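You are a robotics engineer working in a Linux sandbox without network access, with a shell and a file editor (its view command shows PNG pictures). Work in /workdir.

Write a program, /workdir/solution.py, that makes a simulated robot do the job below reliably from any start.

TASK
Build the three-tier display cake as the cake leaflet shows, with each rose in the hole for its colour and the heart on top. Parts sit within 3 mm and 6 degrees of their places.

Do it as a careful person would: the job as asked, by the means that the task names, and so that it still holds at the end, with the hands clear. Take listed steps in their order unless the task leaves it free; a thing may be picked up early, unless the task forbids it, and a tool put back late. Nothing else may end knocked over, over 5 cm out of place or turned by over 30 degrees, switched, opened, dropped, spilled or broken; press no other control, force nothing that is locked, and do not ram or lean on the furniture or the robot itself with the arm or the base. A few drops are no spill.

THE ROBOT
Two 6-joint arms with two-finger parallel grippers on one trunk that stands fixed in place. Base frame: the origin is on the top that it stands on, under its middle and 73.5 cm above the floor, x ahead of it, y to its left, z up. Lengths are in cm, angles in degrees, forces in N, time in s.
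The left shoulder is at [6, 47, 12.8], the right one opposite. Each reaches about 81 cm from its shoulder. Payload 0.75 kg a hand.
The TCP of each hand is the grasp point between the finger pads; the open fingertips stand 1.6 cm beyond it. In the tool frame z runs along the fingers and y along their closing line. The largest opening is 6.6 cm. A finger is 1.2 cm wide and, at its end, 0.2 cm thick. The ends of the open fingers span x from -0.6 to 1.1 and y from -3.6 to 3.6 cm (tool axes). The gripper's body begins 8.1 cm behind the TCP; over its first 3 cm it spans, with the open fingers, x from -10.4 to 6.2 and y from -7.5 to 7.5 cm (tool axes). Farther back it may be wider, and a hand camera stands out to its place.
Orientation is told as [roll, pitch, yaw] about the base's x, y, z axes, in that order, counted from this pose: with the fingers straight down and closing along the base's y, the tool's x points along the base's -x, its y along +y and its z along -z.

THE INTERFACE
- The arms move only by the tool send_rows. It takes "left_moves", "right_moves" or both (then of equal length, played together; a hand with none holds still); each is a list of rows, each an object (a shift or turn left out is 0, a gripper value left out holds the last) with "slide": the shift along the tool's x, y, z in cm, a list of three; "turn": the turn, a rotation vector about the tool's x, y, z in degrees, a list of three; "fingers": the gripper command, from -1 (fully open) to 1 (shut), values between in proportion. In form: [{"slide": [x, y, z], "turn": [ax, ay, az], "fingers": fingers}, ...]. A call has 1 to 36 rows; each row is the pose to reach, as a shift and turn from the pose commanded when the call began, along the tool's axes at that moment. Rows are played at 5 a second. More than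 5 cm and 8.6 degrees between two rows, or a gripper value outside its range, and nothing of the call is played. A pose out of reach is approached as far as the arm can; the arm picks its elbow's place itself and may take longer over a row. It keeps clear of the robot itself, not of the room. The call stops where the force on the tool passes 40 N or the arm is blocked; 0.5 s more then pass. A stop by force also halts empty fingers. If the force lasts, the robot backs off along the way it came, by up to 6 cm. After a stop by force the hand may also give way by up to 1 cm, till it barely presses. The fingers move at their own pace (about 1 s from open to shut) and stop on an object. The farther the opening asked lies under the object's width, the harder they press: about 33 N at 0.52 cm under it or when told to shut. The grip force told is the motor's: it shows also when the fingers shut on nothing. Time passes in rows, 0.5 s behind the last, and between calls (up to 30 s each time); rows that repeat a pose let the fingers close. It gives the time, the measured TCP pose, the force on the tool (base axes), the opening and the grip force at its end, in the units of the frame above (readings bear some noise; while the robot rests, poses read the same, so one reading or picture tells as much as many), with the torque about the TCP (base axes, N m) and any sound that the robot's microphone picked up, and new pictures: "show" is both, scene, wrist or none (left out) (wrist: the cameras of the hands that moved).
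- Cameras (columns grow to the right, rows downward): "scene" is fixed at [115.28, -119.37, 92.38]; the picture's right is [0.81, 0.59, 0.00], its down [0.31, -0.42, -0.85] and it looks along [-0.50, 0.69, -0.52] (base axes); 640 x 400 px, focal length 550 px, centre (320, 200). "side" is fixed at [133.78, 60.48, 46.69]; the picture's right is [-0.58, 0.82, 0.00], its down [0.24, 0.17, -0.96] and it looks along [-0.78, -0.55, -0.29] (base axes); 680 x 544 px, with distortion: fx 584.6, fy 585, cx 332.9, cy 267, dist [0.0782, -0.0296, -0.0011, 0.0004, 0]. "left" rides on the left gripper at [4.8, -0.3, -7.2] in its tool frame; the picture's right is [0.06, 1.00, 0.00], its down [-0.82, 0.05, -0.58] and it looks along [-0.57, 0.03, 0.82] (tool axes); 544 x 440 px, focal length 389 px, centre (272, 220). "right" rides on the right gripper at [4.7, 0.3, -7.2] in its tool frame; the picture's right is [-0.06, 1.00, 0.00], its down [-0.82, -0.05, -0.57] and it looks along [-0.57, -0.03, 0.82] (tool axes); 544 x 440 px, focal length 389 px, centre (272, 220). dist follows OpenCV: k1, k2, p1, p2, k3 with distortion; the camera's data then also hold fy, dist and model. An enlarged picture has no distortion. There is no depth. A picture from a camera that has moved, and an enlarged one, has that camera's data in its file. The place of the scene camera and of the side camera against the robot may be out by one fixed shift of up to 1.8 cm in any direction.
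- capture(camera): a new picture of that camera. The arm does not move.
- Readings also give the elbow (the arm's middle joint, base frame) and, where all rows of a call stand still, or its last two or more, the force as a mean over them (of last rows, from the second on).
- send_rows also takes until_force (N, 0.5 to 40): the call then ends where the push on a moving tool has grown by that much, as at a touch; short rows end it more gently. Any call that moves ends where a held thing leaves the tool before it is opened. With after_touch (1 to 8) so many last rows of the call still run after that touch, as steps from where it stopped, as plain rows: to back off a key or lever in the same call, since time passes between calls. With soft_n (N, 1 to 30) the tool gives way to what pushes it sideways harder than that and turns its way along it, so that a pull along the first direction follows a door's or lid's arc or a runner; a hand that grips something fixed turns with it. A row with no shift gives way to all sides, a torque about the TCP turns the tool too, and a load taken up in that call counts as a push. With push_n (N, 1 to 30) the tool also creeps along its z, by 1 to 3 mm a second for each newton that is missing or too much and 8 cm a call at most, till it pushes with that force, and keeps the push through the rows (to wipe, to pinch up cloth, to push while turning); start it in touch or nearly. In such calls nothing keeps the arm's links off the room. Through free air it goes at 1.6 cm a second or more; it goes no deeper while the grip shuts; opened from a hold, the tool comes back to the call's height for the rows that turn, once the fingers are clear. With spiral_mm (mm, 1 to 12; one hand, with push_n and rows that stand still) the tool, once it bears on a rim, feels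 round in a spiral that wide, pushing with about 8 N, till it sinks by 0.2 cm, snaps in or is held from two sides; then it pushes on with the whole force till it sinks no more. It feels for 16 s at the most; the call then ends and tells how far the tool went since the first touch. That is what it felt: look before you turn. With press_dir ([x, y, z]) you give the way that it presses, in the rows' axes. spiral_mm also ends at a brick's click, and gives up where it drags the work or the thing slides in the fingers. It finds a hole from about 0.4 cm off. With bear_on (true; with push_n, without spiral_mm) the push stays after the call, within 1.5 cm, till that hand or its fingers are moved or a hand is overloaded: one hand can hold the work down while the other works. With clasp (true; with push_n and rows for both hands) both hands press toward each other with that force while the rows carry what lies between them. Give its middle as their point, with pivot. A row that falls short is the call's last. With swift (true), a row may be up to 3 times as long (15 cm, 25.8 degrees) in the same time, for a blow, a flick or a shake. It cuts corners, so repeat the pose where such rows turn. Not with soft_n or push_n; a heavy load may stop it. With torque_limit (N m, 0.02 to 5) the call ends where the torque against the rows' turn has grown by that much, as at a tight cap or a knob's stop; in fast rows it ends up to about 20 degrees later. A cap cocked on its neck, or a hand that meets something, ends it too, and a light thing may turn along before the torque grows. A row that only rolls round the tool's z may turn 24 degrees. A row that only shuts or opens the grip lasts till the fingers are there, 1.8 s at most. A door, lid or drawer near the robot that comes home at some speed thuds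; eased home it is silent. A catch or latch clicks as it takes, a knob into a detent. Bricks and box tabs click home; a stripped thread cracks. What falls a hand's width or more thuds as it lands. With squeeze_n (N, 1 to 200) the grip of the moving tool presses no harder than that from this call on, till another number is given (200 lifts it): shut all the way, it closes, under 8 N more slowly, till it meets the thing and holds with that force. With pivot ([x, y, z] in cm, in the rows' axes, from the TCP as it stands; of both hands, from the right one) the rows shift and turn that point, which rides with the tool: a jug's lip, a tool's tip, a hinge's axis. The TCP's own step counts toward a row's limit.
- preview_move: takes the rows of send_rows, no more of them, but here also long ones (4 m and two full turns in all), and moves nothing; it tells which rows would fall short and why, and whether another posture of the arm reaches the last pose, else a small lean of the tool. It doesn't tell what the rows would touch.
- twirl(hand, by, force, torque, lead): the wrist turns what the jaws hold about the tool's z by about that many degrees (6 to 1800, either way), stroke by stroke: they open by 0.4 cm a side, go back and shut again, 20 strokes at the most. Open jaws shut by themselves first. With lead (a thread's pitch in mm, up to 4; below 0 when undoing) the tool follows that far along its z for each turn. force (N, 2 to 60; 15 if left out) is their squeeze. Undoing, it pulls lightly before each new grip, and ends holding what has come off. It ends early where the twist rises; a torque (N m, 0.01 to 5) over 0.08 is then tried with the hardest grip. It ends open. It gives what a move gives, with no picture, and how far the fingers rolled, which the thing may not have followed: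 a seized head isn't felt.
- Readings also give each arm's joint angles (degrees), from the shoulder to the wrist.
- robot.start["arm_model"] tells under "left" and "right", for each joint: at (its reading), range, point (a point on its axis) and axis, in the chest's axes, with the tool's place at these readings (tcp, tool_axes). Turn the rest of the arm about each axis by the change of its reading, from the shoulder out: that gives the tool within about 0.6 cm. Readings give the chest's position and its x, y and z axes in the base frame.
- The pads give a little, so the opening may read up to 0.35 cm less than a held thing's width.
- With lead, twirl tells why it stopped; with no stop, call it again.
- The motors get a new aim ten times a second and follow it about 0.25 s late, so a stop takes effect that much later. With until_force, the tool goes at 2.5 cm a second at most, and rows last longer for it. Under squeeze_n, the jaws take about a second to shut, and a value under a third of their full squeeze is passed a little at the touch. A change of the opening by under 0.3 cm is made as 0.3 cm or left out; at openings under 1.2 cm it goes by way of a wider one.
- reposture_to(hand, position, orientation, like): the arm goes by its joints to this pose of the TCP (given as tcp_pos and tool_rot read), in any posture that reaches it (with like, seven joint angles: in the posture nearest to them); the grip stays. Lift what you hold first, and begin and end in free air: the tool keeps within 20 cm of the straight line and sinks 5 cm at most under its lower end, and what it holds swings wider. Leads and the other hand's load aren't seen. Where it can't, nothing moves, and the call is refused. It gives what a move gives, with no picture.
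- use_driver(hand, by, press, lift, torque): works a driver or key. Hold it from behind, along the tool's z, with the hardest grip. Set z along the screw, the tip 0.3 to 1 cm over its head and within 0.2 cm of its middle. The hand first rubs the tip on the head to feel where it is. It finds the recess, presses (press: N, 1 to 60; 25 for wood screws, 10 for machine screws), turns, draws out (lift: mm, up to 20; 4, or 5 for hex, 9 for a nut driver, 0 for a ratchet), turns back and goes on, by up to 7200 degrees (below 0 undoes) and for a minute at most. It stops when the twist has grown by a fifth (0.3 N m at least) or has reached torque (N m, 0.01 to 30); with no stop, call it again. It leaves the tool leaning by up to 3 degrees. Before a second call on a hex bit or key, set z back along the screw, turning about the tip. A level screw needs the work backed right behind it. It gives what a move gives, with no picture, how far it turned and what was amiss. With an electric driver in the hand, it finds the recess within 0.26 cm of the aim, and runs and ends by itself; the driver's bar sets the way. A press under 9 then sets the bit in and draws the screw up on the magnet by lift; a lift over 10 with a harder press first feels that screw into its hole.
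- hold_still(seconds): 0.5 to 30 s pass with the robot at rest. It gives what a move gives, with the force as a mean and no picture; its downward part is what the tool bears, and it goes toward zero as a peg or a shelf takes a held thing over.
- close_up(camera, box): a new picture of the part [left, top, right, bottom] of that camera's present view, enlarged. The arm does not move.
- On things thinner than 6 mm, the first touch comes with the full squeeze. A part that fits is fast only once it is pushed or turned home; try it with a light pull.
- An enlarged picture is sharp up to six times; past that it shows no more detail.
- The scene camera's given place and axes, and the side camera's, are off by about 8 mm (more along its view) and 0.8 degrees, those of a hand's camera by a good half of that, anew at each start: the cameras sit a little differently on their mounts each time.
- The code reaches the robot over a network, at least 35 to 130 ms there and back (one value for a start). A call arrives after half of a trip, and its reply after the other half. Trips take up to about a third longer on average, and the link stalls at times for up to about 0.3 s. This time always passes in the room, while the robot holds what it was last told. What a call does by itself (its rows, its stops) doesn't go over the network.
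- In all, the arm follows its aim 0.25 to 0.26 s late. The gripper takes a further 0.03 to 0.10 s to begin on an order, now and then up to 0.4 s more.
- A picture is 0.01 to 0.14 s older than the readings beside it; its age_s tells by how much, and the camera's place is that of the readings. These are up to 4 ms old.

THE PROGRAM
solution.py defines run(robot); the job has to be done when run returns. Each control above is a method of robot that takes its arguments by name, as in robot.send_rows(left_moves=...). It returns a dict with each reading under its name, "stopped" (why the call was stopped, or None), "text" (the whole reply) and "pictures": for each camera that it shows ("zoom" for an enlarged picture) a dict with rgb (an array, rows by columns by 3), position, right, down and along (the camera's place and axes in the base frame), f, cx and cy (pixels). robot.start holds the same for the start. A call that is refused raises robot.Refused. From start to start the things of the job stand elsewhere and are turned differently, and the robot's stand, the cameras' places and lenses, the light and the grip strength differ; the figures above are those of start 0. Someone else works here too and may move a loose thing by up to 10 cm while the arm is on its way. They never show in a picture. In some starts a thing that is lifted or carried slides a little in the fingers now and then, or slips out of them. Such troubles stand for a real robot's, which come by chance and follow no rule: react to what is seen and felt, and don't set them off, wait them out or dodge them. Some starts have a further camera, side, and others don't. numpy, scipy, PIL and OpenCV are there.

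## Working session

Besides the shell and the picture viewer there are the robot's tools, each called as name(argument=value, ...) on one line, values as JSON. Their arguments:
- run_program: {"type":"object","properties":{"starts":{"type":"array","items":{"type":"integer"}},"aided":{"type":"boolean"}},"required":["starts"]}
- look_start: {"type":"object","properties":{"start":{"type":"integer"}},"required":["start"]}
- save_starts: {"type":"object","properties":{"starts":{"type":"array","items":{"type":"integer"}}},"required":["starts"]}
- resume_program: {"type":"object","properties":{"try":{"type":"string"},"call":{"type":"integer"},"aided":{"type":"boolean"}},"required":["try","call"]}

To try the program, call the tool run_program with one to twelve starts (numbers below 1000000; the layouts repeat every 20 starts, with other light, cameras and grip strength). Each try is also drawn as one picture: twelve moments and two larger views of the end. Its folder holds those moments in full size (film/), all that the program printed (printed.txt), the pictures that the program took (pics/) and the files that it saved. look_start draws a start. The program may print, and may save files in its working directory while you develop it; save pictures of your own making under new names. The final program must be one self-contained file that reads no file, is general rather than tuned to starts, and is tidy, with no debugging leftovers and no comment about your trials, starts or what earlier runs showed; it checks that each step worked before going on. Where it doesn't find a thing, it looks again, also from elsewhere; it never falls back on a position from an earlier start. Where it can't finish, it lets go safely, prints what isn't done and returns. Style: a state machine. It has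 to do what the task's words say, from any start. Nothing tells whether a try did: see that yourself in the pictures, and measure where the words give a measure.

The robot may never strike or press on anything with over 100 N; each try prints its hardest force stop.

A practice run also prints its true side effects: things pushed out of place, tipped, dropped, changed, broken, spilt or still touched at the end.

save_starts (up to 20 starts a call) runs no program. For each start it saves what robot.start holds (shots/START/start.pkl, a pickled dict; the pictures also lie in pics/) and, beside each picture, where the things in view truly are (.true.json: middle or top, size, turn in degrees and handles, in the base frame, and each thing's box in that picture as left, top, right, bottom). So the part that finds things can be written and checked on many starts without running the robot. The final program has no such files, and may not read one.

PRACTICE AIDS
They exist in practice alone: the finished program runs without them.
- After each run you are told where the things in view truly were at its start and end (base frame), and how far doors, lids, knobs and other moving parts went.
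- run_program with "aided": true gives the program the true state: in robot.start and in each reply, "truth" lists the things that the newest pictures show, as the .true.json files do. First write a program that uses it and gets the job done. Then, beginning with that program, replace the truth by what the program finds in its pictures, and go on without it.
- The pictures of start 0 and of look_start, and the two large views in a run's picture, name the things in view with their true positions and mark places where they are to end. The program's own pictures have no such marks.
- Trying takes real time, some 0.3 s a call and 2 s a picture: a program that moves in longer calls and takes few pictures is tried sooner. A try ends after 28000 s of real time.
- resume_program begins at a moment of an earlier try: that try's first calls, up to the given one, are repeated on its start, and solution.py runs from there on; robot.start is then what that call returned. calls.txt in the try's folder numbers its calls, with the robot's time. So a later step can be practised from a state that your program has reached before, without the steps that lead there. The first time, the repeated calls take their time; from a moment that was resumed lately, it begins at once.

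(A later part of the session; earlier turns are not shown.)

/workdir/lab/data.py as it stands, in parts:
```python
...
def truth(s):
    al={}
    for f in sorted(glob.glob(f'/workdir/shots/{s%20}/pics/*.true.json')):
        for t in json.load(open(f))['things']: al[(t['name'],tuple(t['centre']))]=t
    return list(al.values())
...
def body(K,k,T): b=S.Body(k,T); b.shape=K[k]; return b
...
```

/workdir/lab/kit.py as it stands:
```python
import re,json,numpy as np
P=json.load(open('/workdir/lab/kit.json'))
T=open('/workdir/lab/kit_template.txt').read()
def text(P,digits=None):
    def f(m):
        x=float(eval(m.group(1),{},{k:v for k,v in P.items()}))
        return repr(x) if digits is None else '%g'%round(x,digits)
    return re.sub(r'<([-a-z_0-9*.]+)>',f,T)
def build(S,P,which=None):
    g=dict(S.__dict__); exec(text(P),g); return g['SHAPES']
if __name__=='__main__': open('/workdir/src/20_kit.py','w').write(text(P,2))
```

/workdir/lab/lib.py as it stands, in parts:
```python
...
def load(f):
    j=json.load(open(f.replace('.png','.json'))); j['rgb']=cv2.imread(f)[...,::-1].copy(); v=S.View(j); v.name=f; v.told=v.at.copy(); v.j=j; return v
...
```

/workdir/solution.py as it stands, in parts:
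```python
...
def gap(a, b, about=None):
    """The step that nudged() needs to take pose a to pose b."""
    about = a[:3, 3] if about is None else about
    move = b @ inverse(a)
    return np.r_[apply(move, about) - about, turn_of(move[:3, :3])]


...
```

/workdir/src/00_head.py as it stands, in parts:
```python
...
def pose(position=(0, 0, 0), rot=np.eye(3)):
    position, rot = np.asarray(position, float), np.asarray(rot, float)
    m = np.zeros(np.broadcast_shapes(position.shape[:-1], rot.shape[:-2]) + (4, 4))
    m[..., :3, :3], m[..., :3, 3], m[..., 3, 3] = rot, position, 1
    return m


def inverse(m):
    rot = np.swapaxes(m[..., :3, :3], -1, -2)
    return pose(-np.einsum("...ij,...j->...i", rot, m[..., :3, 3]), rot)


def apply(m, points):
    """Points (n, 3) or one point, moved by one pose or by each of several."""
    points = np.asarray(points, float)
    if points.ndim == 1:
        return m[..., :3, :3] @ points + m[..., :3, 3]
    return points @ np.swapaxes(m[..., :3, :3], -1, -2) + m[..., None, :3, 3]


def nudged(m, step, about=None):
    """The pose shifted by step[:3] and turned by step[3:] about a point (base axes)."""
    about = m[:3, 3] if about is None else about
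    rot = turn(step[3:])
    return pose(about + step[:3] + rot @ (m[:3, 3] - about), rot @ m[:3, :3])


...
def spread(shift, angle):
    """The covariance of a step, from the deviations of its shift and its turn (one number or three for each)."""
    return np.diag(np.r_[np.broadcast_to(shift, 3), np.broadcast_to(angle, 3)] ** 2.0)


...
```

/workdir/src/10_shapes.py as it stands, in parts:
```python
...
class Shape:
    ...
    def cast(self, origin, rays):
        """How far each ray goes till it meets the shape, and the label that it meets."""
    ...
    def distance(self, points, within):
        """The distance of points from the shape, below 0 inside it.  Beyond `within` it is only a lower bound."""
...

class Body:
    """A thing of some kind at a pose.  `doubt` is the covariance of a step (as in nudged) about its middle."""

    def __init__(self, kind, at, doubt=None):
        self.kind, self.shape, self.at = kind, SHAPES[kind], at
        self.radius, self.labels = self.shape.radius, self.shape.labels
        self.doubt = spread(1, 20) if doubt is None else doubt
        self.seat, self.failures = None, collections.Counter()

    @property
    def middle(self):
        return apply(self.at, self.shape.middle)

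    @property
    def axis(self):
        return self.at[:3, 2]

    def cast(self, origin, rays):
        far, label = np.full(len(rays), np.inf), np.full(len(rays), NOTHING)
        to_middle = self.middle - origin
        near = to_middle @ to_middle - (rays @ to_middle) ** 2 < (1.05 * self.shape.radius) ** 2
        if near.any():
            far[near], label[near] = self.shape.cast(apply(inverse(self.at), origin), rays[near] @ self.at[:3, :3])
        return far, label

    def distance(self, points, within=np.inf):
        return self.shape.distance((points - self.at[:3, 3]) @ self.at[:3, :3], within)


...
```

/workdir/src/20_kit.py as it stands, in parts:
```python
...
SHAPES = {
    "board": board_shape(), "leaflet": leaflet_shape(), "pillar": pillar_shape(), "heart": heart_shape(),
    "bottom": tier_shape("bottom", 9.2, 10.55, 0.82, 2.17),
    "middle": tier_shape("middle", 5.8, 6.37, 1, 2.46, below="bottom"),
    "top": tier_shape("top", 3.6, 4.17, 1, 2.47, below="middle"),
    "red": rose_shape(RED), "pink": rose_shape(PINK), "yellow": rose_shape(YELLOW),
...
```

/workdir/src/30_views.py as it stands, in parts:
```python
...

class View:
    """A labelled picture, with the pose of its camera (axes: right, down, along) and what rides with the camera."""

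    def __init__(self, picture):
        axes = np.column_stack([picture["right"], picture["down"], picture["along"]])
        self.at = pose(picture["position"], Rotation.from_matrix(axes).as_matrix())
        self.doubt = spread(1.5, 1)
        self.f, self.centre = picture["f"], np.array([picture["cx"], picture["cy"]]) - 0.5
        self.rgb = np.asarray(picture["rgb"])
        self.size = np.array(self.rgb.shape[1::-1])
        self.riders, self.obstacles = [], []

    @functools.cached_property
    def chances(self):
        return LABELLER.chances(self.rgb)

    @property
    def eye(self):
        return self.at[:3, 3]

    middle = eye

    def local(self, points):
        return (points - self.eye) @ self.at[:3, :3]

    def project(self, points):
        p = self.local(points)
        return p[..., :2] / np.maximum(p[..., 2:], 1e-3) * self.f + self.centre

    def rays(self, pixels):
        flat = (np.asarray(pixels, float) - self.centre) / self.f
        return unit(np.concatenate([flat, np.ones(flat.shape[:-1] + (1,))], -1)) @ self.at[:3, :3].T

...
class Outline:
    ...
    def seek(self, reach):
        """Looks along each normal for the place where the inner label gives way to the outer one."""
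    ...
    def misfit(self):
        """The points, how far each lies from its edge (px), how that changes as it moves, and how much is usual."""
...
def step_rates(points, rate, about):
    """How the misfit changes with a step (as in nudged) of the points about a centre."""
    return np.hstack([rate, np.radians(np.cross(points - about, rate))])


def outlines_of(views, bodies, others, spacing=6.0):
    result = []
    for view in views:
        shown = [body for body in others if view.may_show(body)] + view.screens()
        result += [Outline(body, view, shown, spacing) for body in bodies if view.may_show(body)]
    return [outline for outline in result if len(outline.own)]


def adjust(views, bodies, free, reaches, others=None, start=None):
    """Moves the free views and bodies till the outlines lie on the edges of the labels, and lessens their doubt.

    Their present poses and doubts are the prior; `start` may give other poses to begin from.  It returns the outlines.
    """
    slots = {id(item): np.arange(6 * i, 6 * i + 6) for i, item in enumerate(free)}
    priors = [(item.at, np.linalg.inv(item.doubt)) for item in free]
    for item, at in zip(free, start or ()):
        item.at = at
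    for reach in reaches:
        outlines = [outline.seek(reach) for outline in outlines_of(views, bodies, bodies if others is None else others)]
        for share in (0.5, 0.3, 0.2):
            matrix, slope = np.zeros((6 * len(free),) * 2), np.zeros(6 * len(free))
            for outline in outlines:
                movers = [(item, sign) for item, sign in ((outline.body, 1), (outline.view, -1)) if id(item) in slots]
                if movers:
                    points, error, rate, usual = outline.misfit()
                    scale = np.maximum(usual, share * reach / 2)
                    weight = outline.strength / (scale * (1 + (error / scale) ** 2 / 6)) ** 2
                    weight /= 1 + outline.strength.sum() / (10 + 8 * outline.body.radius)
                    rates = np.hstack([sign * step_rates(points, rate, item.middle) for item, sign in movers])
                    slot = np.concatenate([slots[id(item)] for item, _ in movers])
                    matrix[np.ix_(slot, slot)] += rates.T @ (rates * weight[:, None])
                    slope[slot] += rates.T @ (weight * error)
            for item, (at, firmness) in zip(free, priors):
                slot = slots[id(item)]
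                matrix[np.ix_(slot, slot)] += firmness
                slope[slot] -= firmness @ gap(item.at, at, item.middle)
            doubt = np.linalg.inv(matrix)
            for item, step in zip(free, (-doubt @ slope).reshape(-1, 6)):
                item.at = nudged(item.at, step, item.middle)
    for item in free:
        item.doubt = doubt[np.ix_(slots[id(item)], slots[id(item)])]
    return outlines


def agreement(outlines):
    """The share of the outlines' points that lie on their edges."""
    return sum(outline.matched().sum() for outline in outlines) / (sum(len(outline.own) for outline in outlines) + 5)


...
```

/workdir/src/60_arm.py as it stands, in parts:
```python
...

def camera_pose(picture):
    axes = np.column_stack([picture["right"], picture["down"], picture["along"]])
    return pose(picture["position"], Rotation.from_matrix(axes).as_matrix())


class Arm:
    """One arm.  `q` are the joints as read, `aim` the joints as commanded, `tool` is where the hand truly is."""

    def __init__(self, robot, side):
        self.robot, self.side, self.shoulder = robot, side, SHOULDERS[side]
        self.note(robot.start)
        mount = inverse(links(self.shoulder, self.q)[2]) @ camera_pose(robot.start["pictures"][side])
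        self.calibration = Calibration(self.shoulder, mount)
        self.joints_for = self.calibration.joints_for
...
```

```bash
cd /workdir; cat lab/label.py lab/lib.py | cut -c1-260; sed -n 1,200p lab/train.py | cut -c1-200 | tail -60
```

```text
from runs import *
PAL=np.array([(40,40,40),(120,70,140),(200,150,90),(0,0,0),(230,230,230),(150,20,70),(220,170,0),(255,110,0),(255,220,90),(0,140,140),(255,0,0),(255,150,220),(255,255,0),(120,200,255),(0,60,255),(0,255,255),(190,0,0),(255,90,170),(190,190,0),(0,220,0),(255,80,
def render(v,B,step=1):
    w,h=v.size; xs,ys=np.meshgrid(np.arange(0,w,step)+(step-1)/2,np.arange(0,h,step)+(step-1)/2); R=v.rays(np.stack([xs,ys],-1)).reshape(-1,3)
    out=[S.cast_all(list(B)+v.screens(),v.eye,R[i:i+8000]) for i in range(0,len(R),8000)]
    far,l,idx=[np.concatenate(x).reshape(xs.shape) for x in zip(*out)]
    return np.maximum(l,0).astype(np.uint8),far,idx
def ball_mask(v,balls,far):
    m=np.zeros(far.shape,np.uint8)
    for *c,r in balls:
        c=np.array(c); z=v.local(c)[2]
        if z<r+.5: continue
        t=np.zeros_like(m); p=v.project(c); d=S.length(c-v.eye)
        if np.abs(p).max()>3000: continue
        cv2.circle(t,tuple(int(x) for x in p),int(r*v.f/z*d/z)+1,1,-1); m|=t&(far>d-r)
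    return m>0
def arm_balls(d,side,grow=1.2):
    T=read_pose(d,side); w=d[side+'_gripper_width']; sh=S.SHOULDERS[side]; e,wr_,_=S.links(sh,S.joints_for(sh,T))
    b=np.vstack([S.moved_balls(T,S.palm_balls(w)),S.moved_balls(T,S.finger_balls(w)[::4])]+[[[*(a+(b-a)*t),4.5] for t in np.linspace(0,1,7)] for a,b in((sh,e),(e,wr_))]+[[[*sh[:2],z,10] for z in(0,8)]]); b[:,3]+=grow; return b
class Writer:
    def __init__(s,name): s.f=open(f'/workdir/data/{name}.bin','wb'); s.name=name; s.idx=[]; s.rng=np.random.default_rng(0)
    def add(s,rgb,l):
        spots={}
        for c in np.unique(l):
            if c==255: continue
            y,x=np.nonzero(l==c)
            if len(x)<12: continue
            i=s.rng.integers(len(x),size=30); spots[int(c)]=(np.column_stack([x[i],y[i]]).astype(np.int16),len(x))
        s.idx.append((s.f.tell(),*l.shape,spots)); s.f.write(np.dstack([rgb,l]).tobytes())
    def close(s): s.f.close(); pickle.dump(s.idx,open(f'/workdir/data/{s.name}.idx','wb'))
def blend(rgb,l): return (rgb*.5+PAL[l]*.5).astype(np.uint8)
def set_fingers(v,M): v.riders=[(k,S.inverse(M)@S.pose([0,s*v.opening/2,0])) for k,s in(('finger+',1),('finger-',-1))]
import os
os.environ.setdefault('OPENBLAS_NUM_THREADS','1')
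import sys,types,glob,json,pickle,numpy as np,cv2
sys.path.insert(0,'/workdir/lab')
np.set_printoptions(linewidth=200,suppress=True,precision=2)
def module(pat='/workdir/src/*.py'):
    S=types.ModuleType('sol'); sys.modules['sol']=S
    for f in sorted(glob.glob(pat)): exec(compile(open(f).read(),f,'exec'),S.__dict__)
    return S
S=module()
def load(f):
    j=json.load(open(f.replace('.png','.json'))); j['rgb']=cv2.imread(f)[...,::-1].copy(); v=S.View(j); v.name=f; v.told=v.at.copy(); v.j=j; return v
def wr(f,im): cv2.imwrite(f if '/' in f else '/workdir/v/'+f,np.ascontiguousarray(im[...,::-1]))
def grid(ims,cols):
    h=max(i.shape[0] for i in ims); w=max(i.shape[1] for i in ims)
    ims=[np.pad(i,((0,h-i.shape[0]),(0,w-i.shape[1]),(0,0))) for i in ims]
    ims+=[0*ims[0]]*(-len(ims)%cols)
    return np.vstack([np.hstack(ims[i:i+cols]) for i in range(0,len(ims),cols)])
def overlay(v,bodies,k=1,crop=None,text=None,spacing=2.5):
    im=cv2.resize(v.rgb,None,fx=k,fy=k,interpolation=cv2.INTER_CUBIC)
    pts=[o.found for o in S.outlines_of([v],bodies,bodies,spacing)]+[S.Outline(b,v,(),spacing).found for b in v.screens() if isinstance(b,S.Body)]
    for p in pts:
        for x,y in p: cv2.circle(im,(int((x+.5)*k*16-8),int((y+.5)*k*16-8)),12,(0,255,255),-1,cv2.LINE_AA,4)
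    if crop is not None: x0,y0,x1,y1=[max(0,int(c*k)) for c in crop]; im=im[y0:y1,x0:x1].copy()
    cv2.putText(im,text or getattr(v,'name','')[-16:],(3,14),0,.5,(0,0,255),2)
    return im
def raw_edges(o,reach):
    v=o.view
    if not len(o.own): return o
    px=v.project(S.apply(o.body.at,o.own))
    if not hasattr(v,'soft'): v.soft=cv2.GaussianBlur(v.rgb,(0,0),.8)
    t=np.arange(-reach-1,reach+1.01,.5); xy=(px[:,None]+t[None,:,None]*o.normals[:,None]).astype(np.float32)
    tang=(o.normals[:,::-1]*[1,-1]).astype(np.float32)[:,None]
    pr=sum(cv2.remap(v.soft,*(xy+s*tang).transpose(2,0,1).copy(),cv2.INTER_LINEAR,borderMode=cv2.BORDER_REPLICATE).astype(np.float32) for s in(-1,0,1))/3
    d=pr[:,2:]-pr[:,:-2]; t=t[1:-1]
    lum=d.mean(2,keepdims=True); g=np.sqrt((lum[...,0]*.8)**2+4*((d-lum)**2).sum(2))
    if o.body.shape.labels[:2]==[0,1]:   # mat edge: purple to wood
        m=(o.inner==S.MAT); g[m]=np.maximum((d[m]@[1,.6,-1.1]),0)
    peak=np.zeros_like(g); peak[:,1:-1]=np.where((g[:,1:-1]>=g[:,2:])&(g[:,1:-1]>g[:,:-2]),g[:,1:-1],0)
    i=np.clip((np.sqrt(peak)*np.exp(-.5*(t/(.7*reach))**2)).argmax(1),1,len(t)-2); n=np.arange(len(i))
    a,b,c=g[n,i-1],g[n,i],g[n,i+1]; off=np.clip(.5*(a-c)/(a-2*b+c-1e-6),-1,1)*.5
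    o.found=px+(t[i]+off)[:,None]*o.normals
    w=np.clip((peak[n,i]-2.5)/8,0,1)
    w*=np.where(np.isin(o.inner,(S.RED,S.PINK,S.YELLOW)),.3,1)*np.where((o.inner==S.PLATE)&(o.outer==S.TRIM)|(o.inner==S.TRIM)&(o.outer==-1),.15,1)*np.where(o.inner==S.RACK,.5,1)
    o.strength=w; return o
        for i in range(4,0,-1):
            d=d*(a[f'e{i}']>0); d+=s.back(f'mix{i}',d); d*=a[f'd{i}']>0; d=s.back(f'down{i}',d,2)+skip[i-1]
        s.back('in',d*(a['e0']>0),need=False)
def prep(rgb): return (rgb.astype(f4)-128)/64
# OTHER MAT RACK BORE ICING TRIM PLATE FOOT KNOB SOCKET RRING PRING YRING PILLAR SPIGOT CAP RED PINK YELLOW STEM HEART PIN FINGER LEAFLET
PICK=np.array([7,1.5,2,1,2,1,1.5,1.2,2,1.5,1,1,1,5,2.5,2,2.5,2.5,2.5,3,2,1.5,1,1.5])
CW=np.array([1,1,1,2,1,1,1.3,2,2,2.5,2.5,2.5,2.5,2,2.5,2.5,2,2,2,3,2,2.5,1,1],f4)
class Data:
    def __init__(s,sets):
        s.items=[]; s.by=[[] for _ in range(NL)]; s.w=[[] for _ in range(NL)]
        for t in sets:
            name,_,wt=t.partition(':')
            for f in sorted(glob.glob(f'/workdir/data/{name}.idx')):
                mm=np.memmap(f[:-4]+'.bin',np.uint8,'r')
                for off,h,w,spots in pickle.load(open(f,'rb')):
                    for c,(p,count) in spots.items(): s.by[c].append(len(s.items)); s.w[c].append(float(wt or 1)*min(count,3000)**.5)
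                    s.items.append((mm[off:off+h*w*4].reshape(h,w,4),spots))
        s.w=[np.cumsum(w) for w in s.w]; p=PICK*[len(b)>0 for b in s.by]; s.p=p/p.sum(); print(len(s.items),'pictures',flush=True)
    def crop(s,rng,N=160):
        c=rng.choice(NL,p=s.p); im,spots=s.items[s.by[c][np.searchsorted(s.w[c],rng.random()*s.w[c][-1])]]
        p=spots[c][0]; x,y=p[rng.integers(len(p))]+rng.normal(0,22,2); z=np.exp(rng.normal(.03,.22))
        M=cv2.getRotationMatrix2D((float(x),float(y)),rng.uniform(0,360) if rng.random()<.5 else rng.normal(0,12),z); M[:,2]+=(N-1)/2-np.array([x,y])
        if rng.random()<.5: M[0]*=-1; M[0,2]+=N-1
        im=np.asarray(im); a=cv2.warpAffine(im,M,(N,N),flags=cv2.INTER_LINEAR,borderMode=cv2.BORDER_REPLICATE)[...,:3].astype(f4)/255
        l=cv2.warpAffine(im,M,(N,N),flags=cv2.INTER_NEAREST,borderMode=cv2.BORDER_CONSTANT,borderValue=(0,0,0,255))[...,3]
        g=a.mean(2,keepdims=True); a=g+(a-g)*f4(np.exp(rng.normal(0,.13)))
        a=a*(np.exp(rng.normal(0,.17)+rng.normal(0,.03,3)+rng.normal(0,.045)*np.array([1,0,-1]))).astype(f4)
        if rng.random()<.3: a=a*np.exp(cv2.resize(rng.normal(0,.2,(4,4)).astype(f4),(N,N),interpolation=cv2.INTER_CUBIC))[...,None]
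        a=cv2.pow(np.clip(a,0,1),float(np.exp(rng.normal(0,.12)))); u=rng.random()
        if u<.3: a=cv2.GaussianBlur(a,(0,0),rng.uniform(.4,1.4))
        elif u<.55: a=a+(a-cv2.GaussianBlur(a,(0,0),1.))*f4(rng.uniform(.3,1.3))
        if rng.random()<.5: o=rng.integers(len(NOISE)-a.size); a=a+NOISE[o:o+a.size].reshape(a.shape)*f4(rng.uniform(0,.025))
        return prep(np.clip(a,0,1)*255),l
NOISE=np.random.default_rng(0).normal(0,1,1000000).astype(f4)
def ortho(G):
    t=G.shape[0]>G.shape[1]; X=(G.T if t else G)/(np.linalg.norm(G)+1e-12)
    for _ in range(5): A=X@X.T; X=3.4445*X+(-4.775*A+2.0315*A@A)@X
    return X.T if t else X
if __name__=='__main__':
    out,steps,lr,ini=sys.argv[1],int(sys.argv[2]),float(sys.argv[3]),sys.argv[4]; rng=np.random.default_rng(int(time.time()))
    D=Data(sys.argv[5:]); W=init(rng) if ini=='-' else pickle.load(open(f'/workdir/net/{ini}.pkl','rb')); net=Net(W); B=12; N=160; H=N//2
    m={k:0*w for k,w in W.items()}; v={k:0*w for k,w in W.items()}; t0=time.time(); acc=[]; base=np.arange(2*H*H)*NL
    for it in range(1,steps+1):
        net.G={k:np.zeros_like(w) for k,w in W.items()}; loss=0
        for _ in range(B//2):
            cr=[D.crop(rng) for _ in range(2)]; z=net.fwd(np.stack([c[0] for c in cr])); l=np.stack([c[1] for c in cr]).reshape(2,H,2,H,2).transpose(2,4,0,1,3).reshape(4,-1)
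            ok=(l<NL).all(0); l=np.minimum(l,NL-1); z=z.reshape(-1,NL); np.clip(z,-40,40,out=z); np.exp(z,out=z); tot=z@np.ones(NL,f4)
            mixed=cv2.dilate((l!=l[0]).any(0).reshape(-1,H).astype(np.uint8),np.ones((5,5))).ravel()
            cw=cv2.blur(cv2.dilate(CW[l].max(0).reshape(-1,H),np.ones((7,7))),(3,3)).ravel(); w=ok*cw*(1+f4(.5)*mixed)/f4(B*H*H)
            flat=z.ravel(); loss-=sum((w*np.log(flat[base+k]/tot+1e-9)).sum() for k in l)/4
            z*=(w/tot)[:,None]
            for k in l: flat[base+k]-=w/4
            net.bwd(z.reshape(2,H,H,NL))
        rate=lr*min(1,it/40)*min(1,max(.01,(1-it/steps)/.7)); norm=np.sqrt(sum((g*g).sum() for g in net.G.values())); acc.append((loss,norm)); clip=min(1,2*np.median([a[1] for a in acc[-50:]])/norm)
        for k,w in W.items():
            g=net.G[k]*f4(clip); m[k]=.92*m[k]+.08*g; v[k]=.99*v[k]+.01*g*g; step=m[k]/(np.sqrt(v[k]/(1-.99**it))+1e-9)*(.5 if k in('in','out') else .3)
            if k!='out': step[:-1]=ortho(.92*m[k][:-1]+.08*g[:-1])+.03*w[:-1]
            w-=f4(rate)*step.astype(f4)
        if it%250==0 or it in(20,steps):
            print(it,'loss %.4f'%np.mean([a[0] for a in acc[-250:]]),'t',round(time.time()-t0),flush=True); pickle.dump(W,open(f'/workdir/net/{out}.tmp','wb')); os.replace(f'/workdir/net/{out}.tmp',f'
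```

View /workdir/start0/pics/000_scene.png

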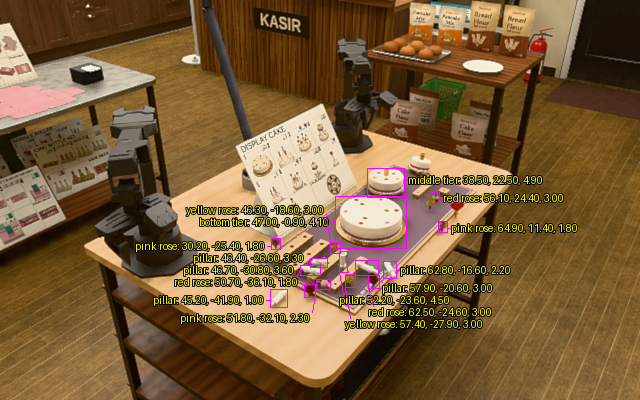

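```bash
cd /workdir; ls runs/009_start0/pics | head -100 | tr '\n' ' '; cat lab/fix1.py | cut -c1-200 | head -30; cat lab/chk.py | cut -c1-200; cat lab/data.py | cut -c1-200
```

```text
000_left.json 000_left.png 000_right.json 000_right.png 000_scene.json 000_scene.png 000_side.json 000_side.png 003_scene.json 003_scene.png 004_zoom.json 004_zoom.png 005_zoom.json 005_zoom.png 006_zoom.json 006_zoom.png 007_zoom.json 007_zoom.png 008_zoom.json 008_zoom.png 009_zoom.json 009_zoom.png 010_zoom.json 010_zoom.png 012_left.json 012_left.png 013_left.json 013_left.png 015_left.json 015_left.png 016_left.json 016_left.png 017_left.json 017_left.png 019_left.json 019_left.png 020_left.json 020_left.png 021_left.json 021_left.png 023_left.json 023_left.png 024_left.json 024_left.png 026_left.json 026_left.png 027_left.json 027_left.png 028_left.json 028_left.png 030_zoom.json 030_zoom.png 031_left.json 031_left.png 032_left.json 032_left.png 034_zoom.json 034_zoom.png 035_left.json 035_left.png 036_left.json 036_left.png 038_zoom.json 038_zoom.png 042_right.json 042_right.png 043_right.json 043_right.png 044_right.json 044_right.png 046_right.json 046_right.png 047_right.json 047_right.png 049_right.json 049_right.png 050_right.json 050_right.png 051_right.json 051_right.png 053_right.json 053_right.png 054_right.json 054_right.png 055_right.json 055_right.png 057_right.json 057_right.png 058_right.json 058_right.png 059_zoom.json 059_zoom.png 060_right.json 060_right.png 062_right.json 062_right.png 063_right.json 063_right.png 065_zoom.json 065_zoom.png from chk import *
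seek=S.Outline.seek
def use_raw(on): S.Outline.seek=raw_edges if on else seek
if __name__=='__main__':
  use_raw(1); ims=[]
  for r in COLLECTED:
    V,B,F=load_fit(r)
    for i,b in enumerate(B[1:],1):
        if b.kind=='pillar' and b.t and b.t['tilt']>40:
            W=best_views(V,b,B,8); res=[]; old=b.at; c=np.array(b.t['centre']); az=S.bearing(b.axis)
            for d in np.arange(0,360,30) if r=='009_start1' else (0,180):
                b.at=S.pose(c,S.spin(2,az+d)@S.spin(1,b.t['tilt']))@S.pose([0,0,-3.25]); b.doubt=S.spread(.07,[3,3,8]); O=S.adjust(W,[b],[b],(7,4,3),B); res.append((S.agreement(O),d,b.at))
            a,d,b.at=max(res,key=lambda x:x[0]); print(r,i,b.t['tilt'],b.t['yaw'],round(S.bearing(b.axis)),d,[round(float(x[0]),2) for x in res][:2])
            F['bodies'][i]=(b.kind,b.at,b.t)
            if d: ims+=[crop(v,b,B) for v in W[:2]]
    pickle.dump(F,open(f'/workdir/lab/fits/{r}.pkl','wb'))
  wr('a.png',grid(ims,10))
from fit_run import *
def crop(v,b,B,size=150):
    c=v.project(b.middle); h=1.25*b.shape.radius*v.f/v.local(b.middle)[2]; k=size/(2*h)
    M=np.array([[k,0,size/2-k*c[0]],[0,k,size/2-k*c[1]]]); im=cv2.warpAffine(v.rgb,M,(size,size),flags=cv2.INTER_CUBIC)
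    for o in S.outlines_of([v],[b],B,4/k):
        for x,y in o.found@M[:,:2].T+M[:,2]: cv2.circle(im,(int(x*16),int(y*16)),10,(0,255,255),-1,cv2.LINE_AA,4)
    return im
def best_views(V,b,B,n=2):
    sc=[(sum(len(o.own) for o in S.outlines_of([v],[b],B)) if v.a>.35 and v.shows(b.middle,10) else 0) for v in V]
    return [V[i] for i in np.argsort(sc)[::-1][:n]]
if __name__=='__main__':
    ims=[]; thr=float(sys.argv[1])
    for r in COLLECTED:
        V,B,F=load_fit(r)
        for i,b in enumerate(B[1:],1):
            if b.kind=='leaflet' or (b.t and b.t['tilt']==0): continue
            W=best_views(V,b,B,4); a=S.agreement([o.seek(4) for o in S.outlines_of(W,[b],B)])
            if a<thr:
                for v in W[:2]: im=crop(v,b,B); cv2.putText(im,'%s.%d %.2f'%(r[9:],i,a),(2,12),0,.45,(0,0,255),2); ims.append(im)
    print(len(ims)); wr('a.png',grid(ims[:96],12))
from lib import *
import kit
def truth(s):
    al={}
    for f in sorted(glob.glob(f'/workdir/shots/{s%20}/pics/*.true.json')):
        for t in json.load(open(f))['things']: al[(t['name'],tuple(t['centre']))]=t
    return list(al.values())
KIND={'bottom tier':'bottom','middle tier':'middle','pillar':'pillar','red rose':'red','pink rose':'pink','yellow rose':'yellow'}
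MID=dict(bottom=2.9,middle=3.7,pillar=3.25,red=1.85,pink=1.85,yellow=1.85)
def body(K,k,T): b=S.Body(k,T); b.shape=K[k]; return b
def from_truth(K,t):
    k=KIND[t['name']]; R=S.spin(2,t['yaw']-90) if k in('bottom','middle') else np.eye(3)
    if t['tilt']>170: R=S.spin(0,180)
    b=body(K,k,S.pose(np.array(t['centre'])-R[:,2]*MID[k],R)); b.t=t; b.centre=np.array(t['centre']); return b
```

```bash
cd /workdir; python3 - <<'E'
import cv2,numpy as np
fs=['013_left','028_left','035_left','060_right','063_right','005_zoom']
ims=[cv2.resize(cv2.imread(f'runs/009_start0/pics/{f}.png'),(544,440)) for f in fs]
cv2.imwrite('v/a.png',np.vstack([np.hstack(ims[:3]),np.hstack(ims[3:])]))
E
tail -1 net/v1.log
```

```text
5250 loss 0.5028 t 1234
```

View /workdir/v/a.png

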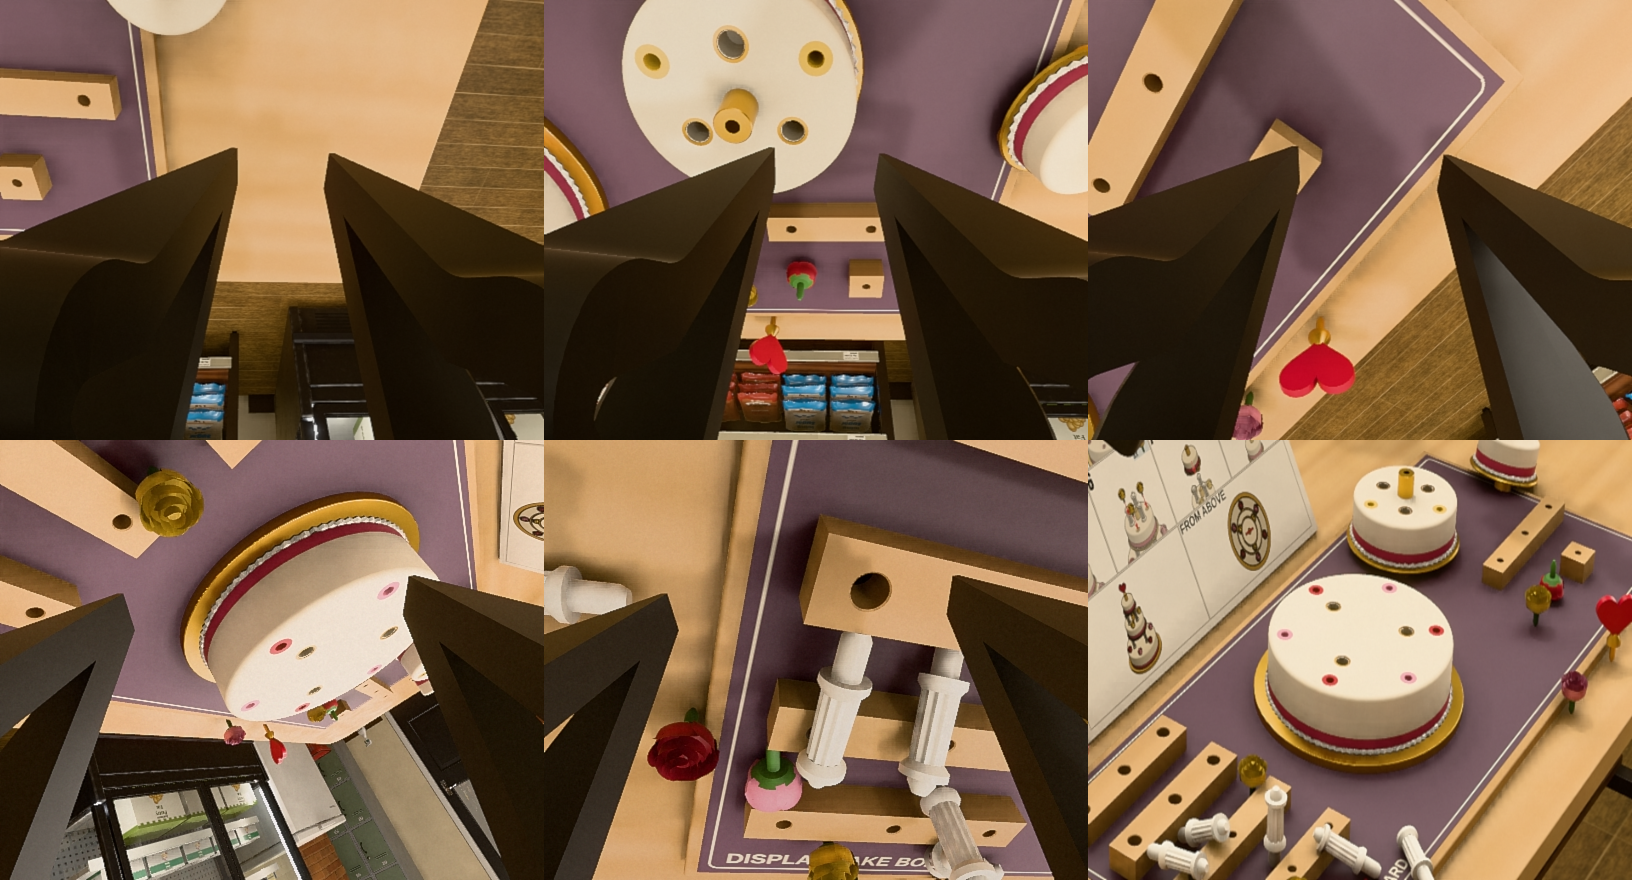

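```bash
cd /workdir; cp -r src src_old_a; python3 - <<'E'
import re
p='src/10_shapes.py'; s=open(p).read()
old=s[s.index('class Body:'):s.index('    @property\n    def axis(self):')]
new='''class Thing:
    """Something at a pose, which may ride on a bearer.

    `offset` is its pose in the bearer's axes, and `doubt` the covariance of a step (as in nudged) about its middle.
    """

    def __init__(self, at, doubt=None, bearer=None):
        self.bearer, self.doubt = bearer, doubt
        self.at = at

    @property
    def at(self):
        return self.bearer.at @ self.offset if self.bearer else self.offset

    @at.setter
    def at(self, at):
        self.offset = inverse(self.bearer.at) @ at if self.bearer else at

    @property
    def middle(self):
        return self.at[:3, 3]

    def ride_on(self, bearer):
        at, self.bearer = self.at, bearer
        self.at = at

    def chain(self):
        """The thing itself and all that bears it."""
        return [self] + (self.bearer.chain() if self.bearer else [])


class Body(Thing):
    """A thing with the shape of its kind.  `seat` is its place in the cake, once it is there."""

    def __init__(self, kind, at, doubt=None, bearer=None):
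        super().__init__(at, doubt, bearer)
        self.kind, self.shape = kind, SHAPES[kind]
        self.radius, self.labels = self.shape.radius, self.shape.labels
        self.seat, self.failures = None, collections.Counter()

    @property
    def middle(self):
        return apply(self.at, self.shape.middle)

'''
s=s.replace(old,new)
s=s.replace('''        if near.any():
            far[near], label[near] = self.shape.cast(apply(inverse(self.at), origin), rays[near] @ self.at[:3, :3])
''','''        if near.any():
            at = self.at
            far[near], label[near] = self.shape.cast((origin - at[:3, 3]) @ at[:3, :3], rays[near] @ at[:3, :3])
''')
s=s.replace('''        return self.shape.distance((points - self.at[:3, 3]) @ self.at[:3, :3], within)''','''        at = self.at
        return self.shape.distance((points - at[:3, 3]) @ at[:3, :3], within)''')
open(p,'w').write(s)

p='src/30_views.py'; s=open(p).read()
old=s[s.index('class View:'):s.index('        self.f, self.centre =')]
new='''def camera_pose(picture):
    axes = np.column_stack([picture["right"], picture["down"], picture["along"]])
    return pose(picture["position"], Rotation.from_matrix(axes).as_matrix())


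class View(Thing):
    """A labelled picture at the pose of its camera (axes: right, down, along), with the robot's parts in its way."""

    def __init__(self, picture, bearer=None, offset=np.eye(4)):
        super().__init__(bearer.at @ offset if bearer else camera_pose(picture), spread(1.5, 1), bearer)
'''
s=s.replace(old,new)
s=s.replace('''    middle = eye

''','')
s=s.replace('''        return (points - self.eye) @ self.at[:3, :3]''','''        at = self.at
        return (points - at[:3, 3]) @ at[:3, :3]''')
old=s[s.index('def adjust('):s.index('def agreement(')]
new='''def adjust(views, bodies, free, reaches, others=None, start=None):
    """Moves the free things till the bodies' outlines lie on the edges of the labels, and lessens their doubt.

    Their present poses and doubts are the prior; `start` may give other poses to begin from.  It returns the outlines.
    """
    slots = {item: np.arange(6 * i, 6 * i + 6) for i, item in enumerate(free)}
    priors = [(Thing(item.at, bearer=item.bearer), np.linalg.inv(item.doubt)) for item in free]
    for item, at in zip(free, start or ()):
        item.at = at
    for reach in reaches:
        outlines = [outline.seek(reach) for outline in outlines_of(views, bodies, bodies if others is None else others)]
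        for share in (0.5, 0.3, 0.2):
            matrix, slope = np.zeros((6 * len(free),) * 2), np.zeros(6 * len(free))
            for outline in outlines:
                seen, seeing = outline.body.chain(), outline.view.chain()
                movers = [(item, 1) for item in seen if item in slots and item not in seeing]
                movers += [(item, -1) for item in seeing if item in slots and item not in seen]
                if movers:
                    points, error, rate, usual = outline.misfit()
                    scale = np.maximum(usual, share * reach / 2)
                    weight = outline.strength / (scale * (1 + (error / scale) ** 2 / 6)) ** 2
                    weight /= 1 + outline.strength.sum() / (10 + 8 * outline.body.radius)
                    rates = np.hstack([sign * step_rates(points, rate, item.middle) for item, sign in movers])
                    slot = np.concatenate([slots[item] for item, _ in movers])
                    matrix[np.ix_(slot, slot)] += rates.T @ (rates * weight[:, None])
                    slope[slot] += rates.T @ (weight * error)
            for item, (prior, firmness) in zip(free, priors):
                matrix[np.ix_(slots[item], slots[item])] += firmness
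                slope[slots[item]] -= firmness @ gap(item.at, prior.at, item.middle)
            doubt = np.linalg.inv(matrix)
            for item, step in zip(free, (-doubt @ slope).reshape(-1, 6)):
                item.at = nudged(item.at, step, item.middle)
    for item in free:
        item.doubt = doubt[np.ix_(slots[item], slots[item])]
    return outlines


'''
s=s.replace(old,new)
open(p,'w').write(s)
p='src/60_arm.py'; s=open(p).read()
old=s[s.index('def camera_pose('):s.index('class Arm:')]
s=s.replace(old,''); open(p,'w').write(s)
E
python3 - <<'E'
import sys; sys.path.insert(0,'/workdir/lab')
from data import *
import collections
c=collections.defaultdict(list)
for s in range(20):
    for t in truth(s): c[t['name'].split()[-1]].append((t['tilt'],round(t['centre'][2],1)))
for k,v in c.items(): print(k,sorted(collections.Counter(v).items()))
for s in range(20):
    d=pickle.load(open(f'/workdir/shots/{s}/start.pkl','rb')); p=d['pictures']['scene']; print(s,np.round(p['position']),round(p['f']),p['rgb'].shape[:2],'side' in d['pictures'],np.round(d['left_tcp_pos']),np.round(d['right_tcp_pos']))
E
```

```text
tier [((0, 4.1), 20), ((0, 4.9), 20)]
pillar [((0, 3.3), 5), ((0, 4.5), 92), ((0, 4.7), 1), ((54, 4.0), 1), ((55, 2.8), 1), ((55, 4.0), 2), ((57, 3.3), 2), ((58, 4.1), 1), ((65, 3.0), 1), ((78, 3.6), 1), ((90, 1.0), 6), ((90, 2.2), 3), ((99, 1.4), 4)]
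rose [((0, 1.8), 26), ((0, 3.0), 108), ((0, 3.4), 2), ((8, 3.5), 1), ((25, 1.7), 1), ((26, 1.7), 1), ((42, 2.6), 1), ((43, 2.6), 1), ((63, 1.0), 1), ((63, 2.2), 1), ((85, 1.1), 1), ((85, 2.3), 9), ((133, 2.9), 2), ((180, 1.8), 2), ((180, 3.0), 3)]
0 [ 115. -119.   92.] 550 (400, 640) True [32. 14. 24.] [ 34. -70.  27.]
1 [103.  89.  95.] 550 (400, 640) True [28.  8. 28.] [ 31. -17.  27.]
2 [ 95. -73.  95.] 550 (400, 640) True [32. 15. 24.] [ 33. -71.  23.]
3 [84. 73. 67.] 401 (400, 640) True [32. 15. 24.] [ 33. -13.  24.]
4 [100.  55.  63.] 492 (400, 640) True [34. 10. 24.] [ 37. -26.  24.]
5 [109. -77. 100.] 550 (400, 640) True [33. 13. 27.] [ 32. -15.  24.]
6 [96. 55. 77.] 514 (400, 640) True [32. 16. 28.] [ 31. -16.  24.]
7 [110.  75. 103.] 550 (400, 640) True [32. 14. 24.] [ 33. -71.  23.]
8 [74. 68. 71.] 426 (400, 640) True [34.  9. 24.] [ 30. -19.  25.]
9 [ 97. -46.  80.] 480 (400, 640) True [31. 17. 24.] [ 33. -11.  24.]
10 [ 91. -59.  86.] 499 (400, 640) True [33. 13. 24.] [ 33. -12.  24.]
11 [ 83. -60.  86.] 480 (400, 640) True [34. 11. 24.] [ 31. -16.  24.]
12 [91. 42. 93.] 534 (400, 640) True [30. 18. 24.] [34. -8. 24.]
13 [74. 59. 85.] 416 (400, 640) True [33. 12. 24.] [ 32. -73.  23.]
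14 [129.  73.  88.] 550 (400, 640) True [35. 23. 24.] [28. -7. 29.]
15 [73. 57. 88.] 390 (400, 640) True [33. 13. 24.] [ 31. -16.  24.]
16 [81. 45. 92.] 347 (400, 640) True [32. 14. 24.] [ 33. -13.  24.]
17 [79. 70. 71.] 430 (400, 640) True [31. 18. 24.] [ 32. -14.  28.]
18 [88. 32. 97.] 379 (400, 640) True [33. 11. 24.] [ 31. -73.  24.]
19 [97. 59. 73.] 490 (400, 640) True [32. 16. 28.] [ 33. -12.  24.]
```

```bash
cd /workdir; tail -1 net/v1.log; grep -n "class Thing" -A3 src/10_shapes.py; grep -n "def adjust" src/30_views.py; pgrep -af train.py
```

```text
8000 loss 0.3466 t 1856
125:class Thing:
126-    """Something at a pose, which may ride on a bearer.
127-
128-    `offset` is its pose in the bearer's axes, and `doubt` the covariance of a step (as in nudged) about its middle.
139:def adjust(views, bodies, free, reaches, others=None, start=None):
```

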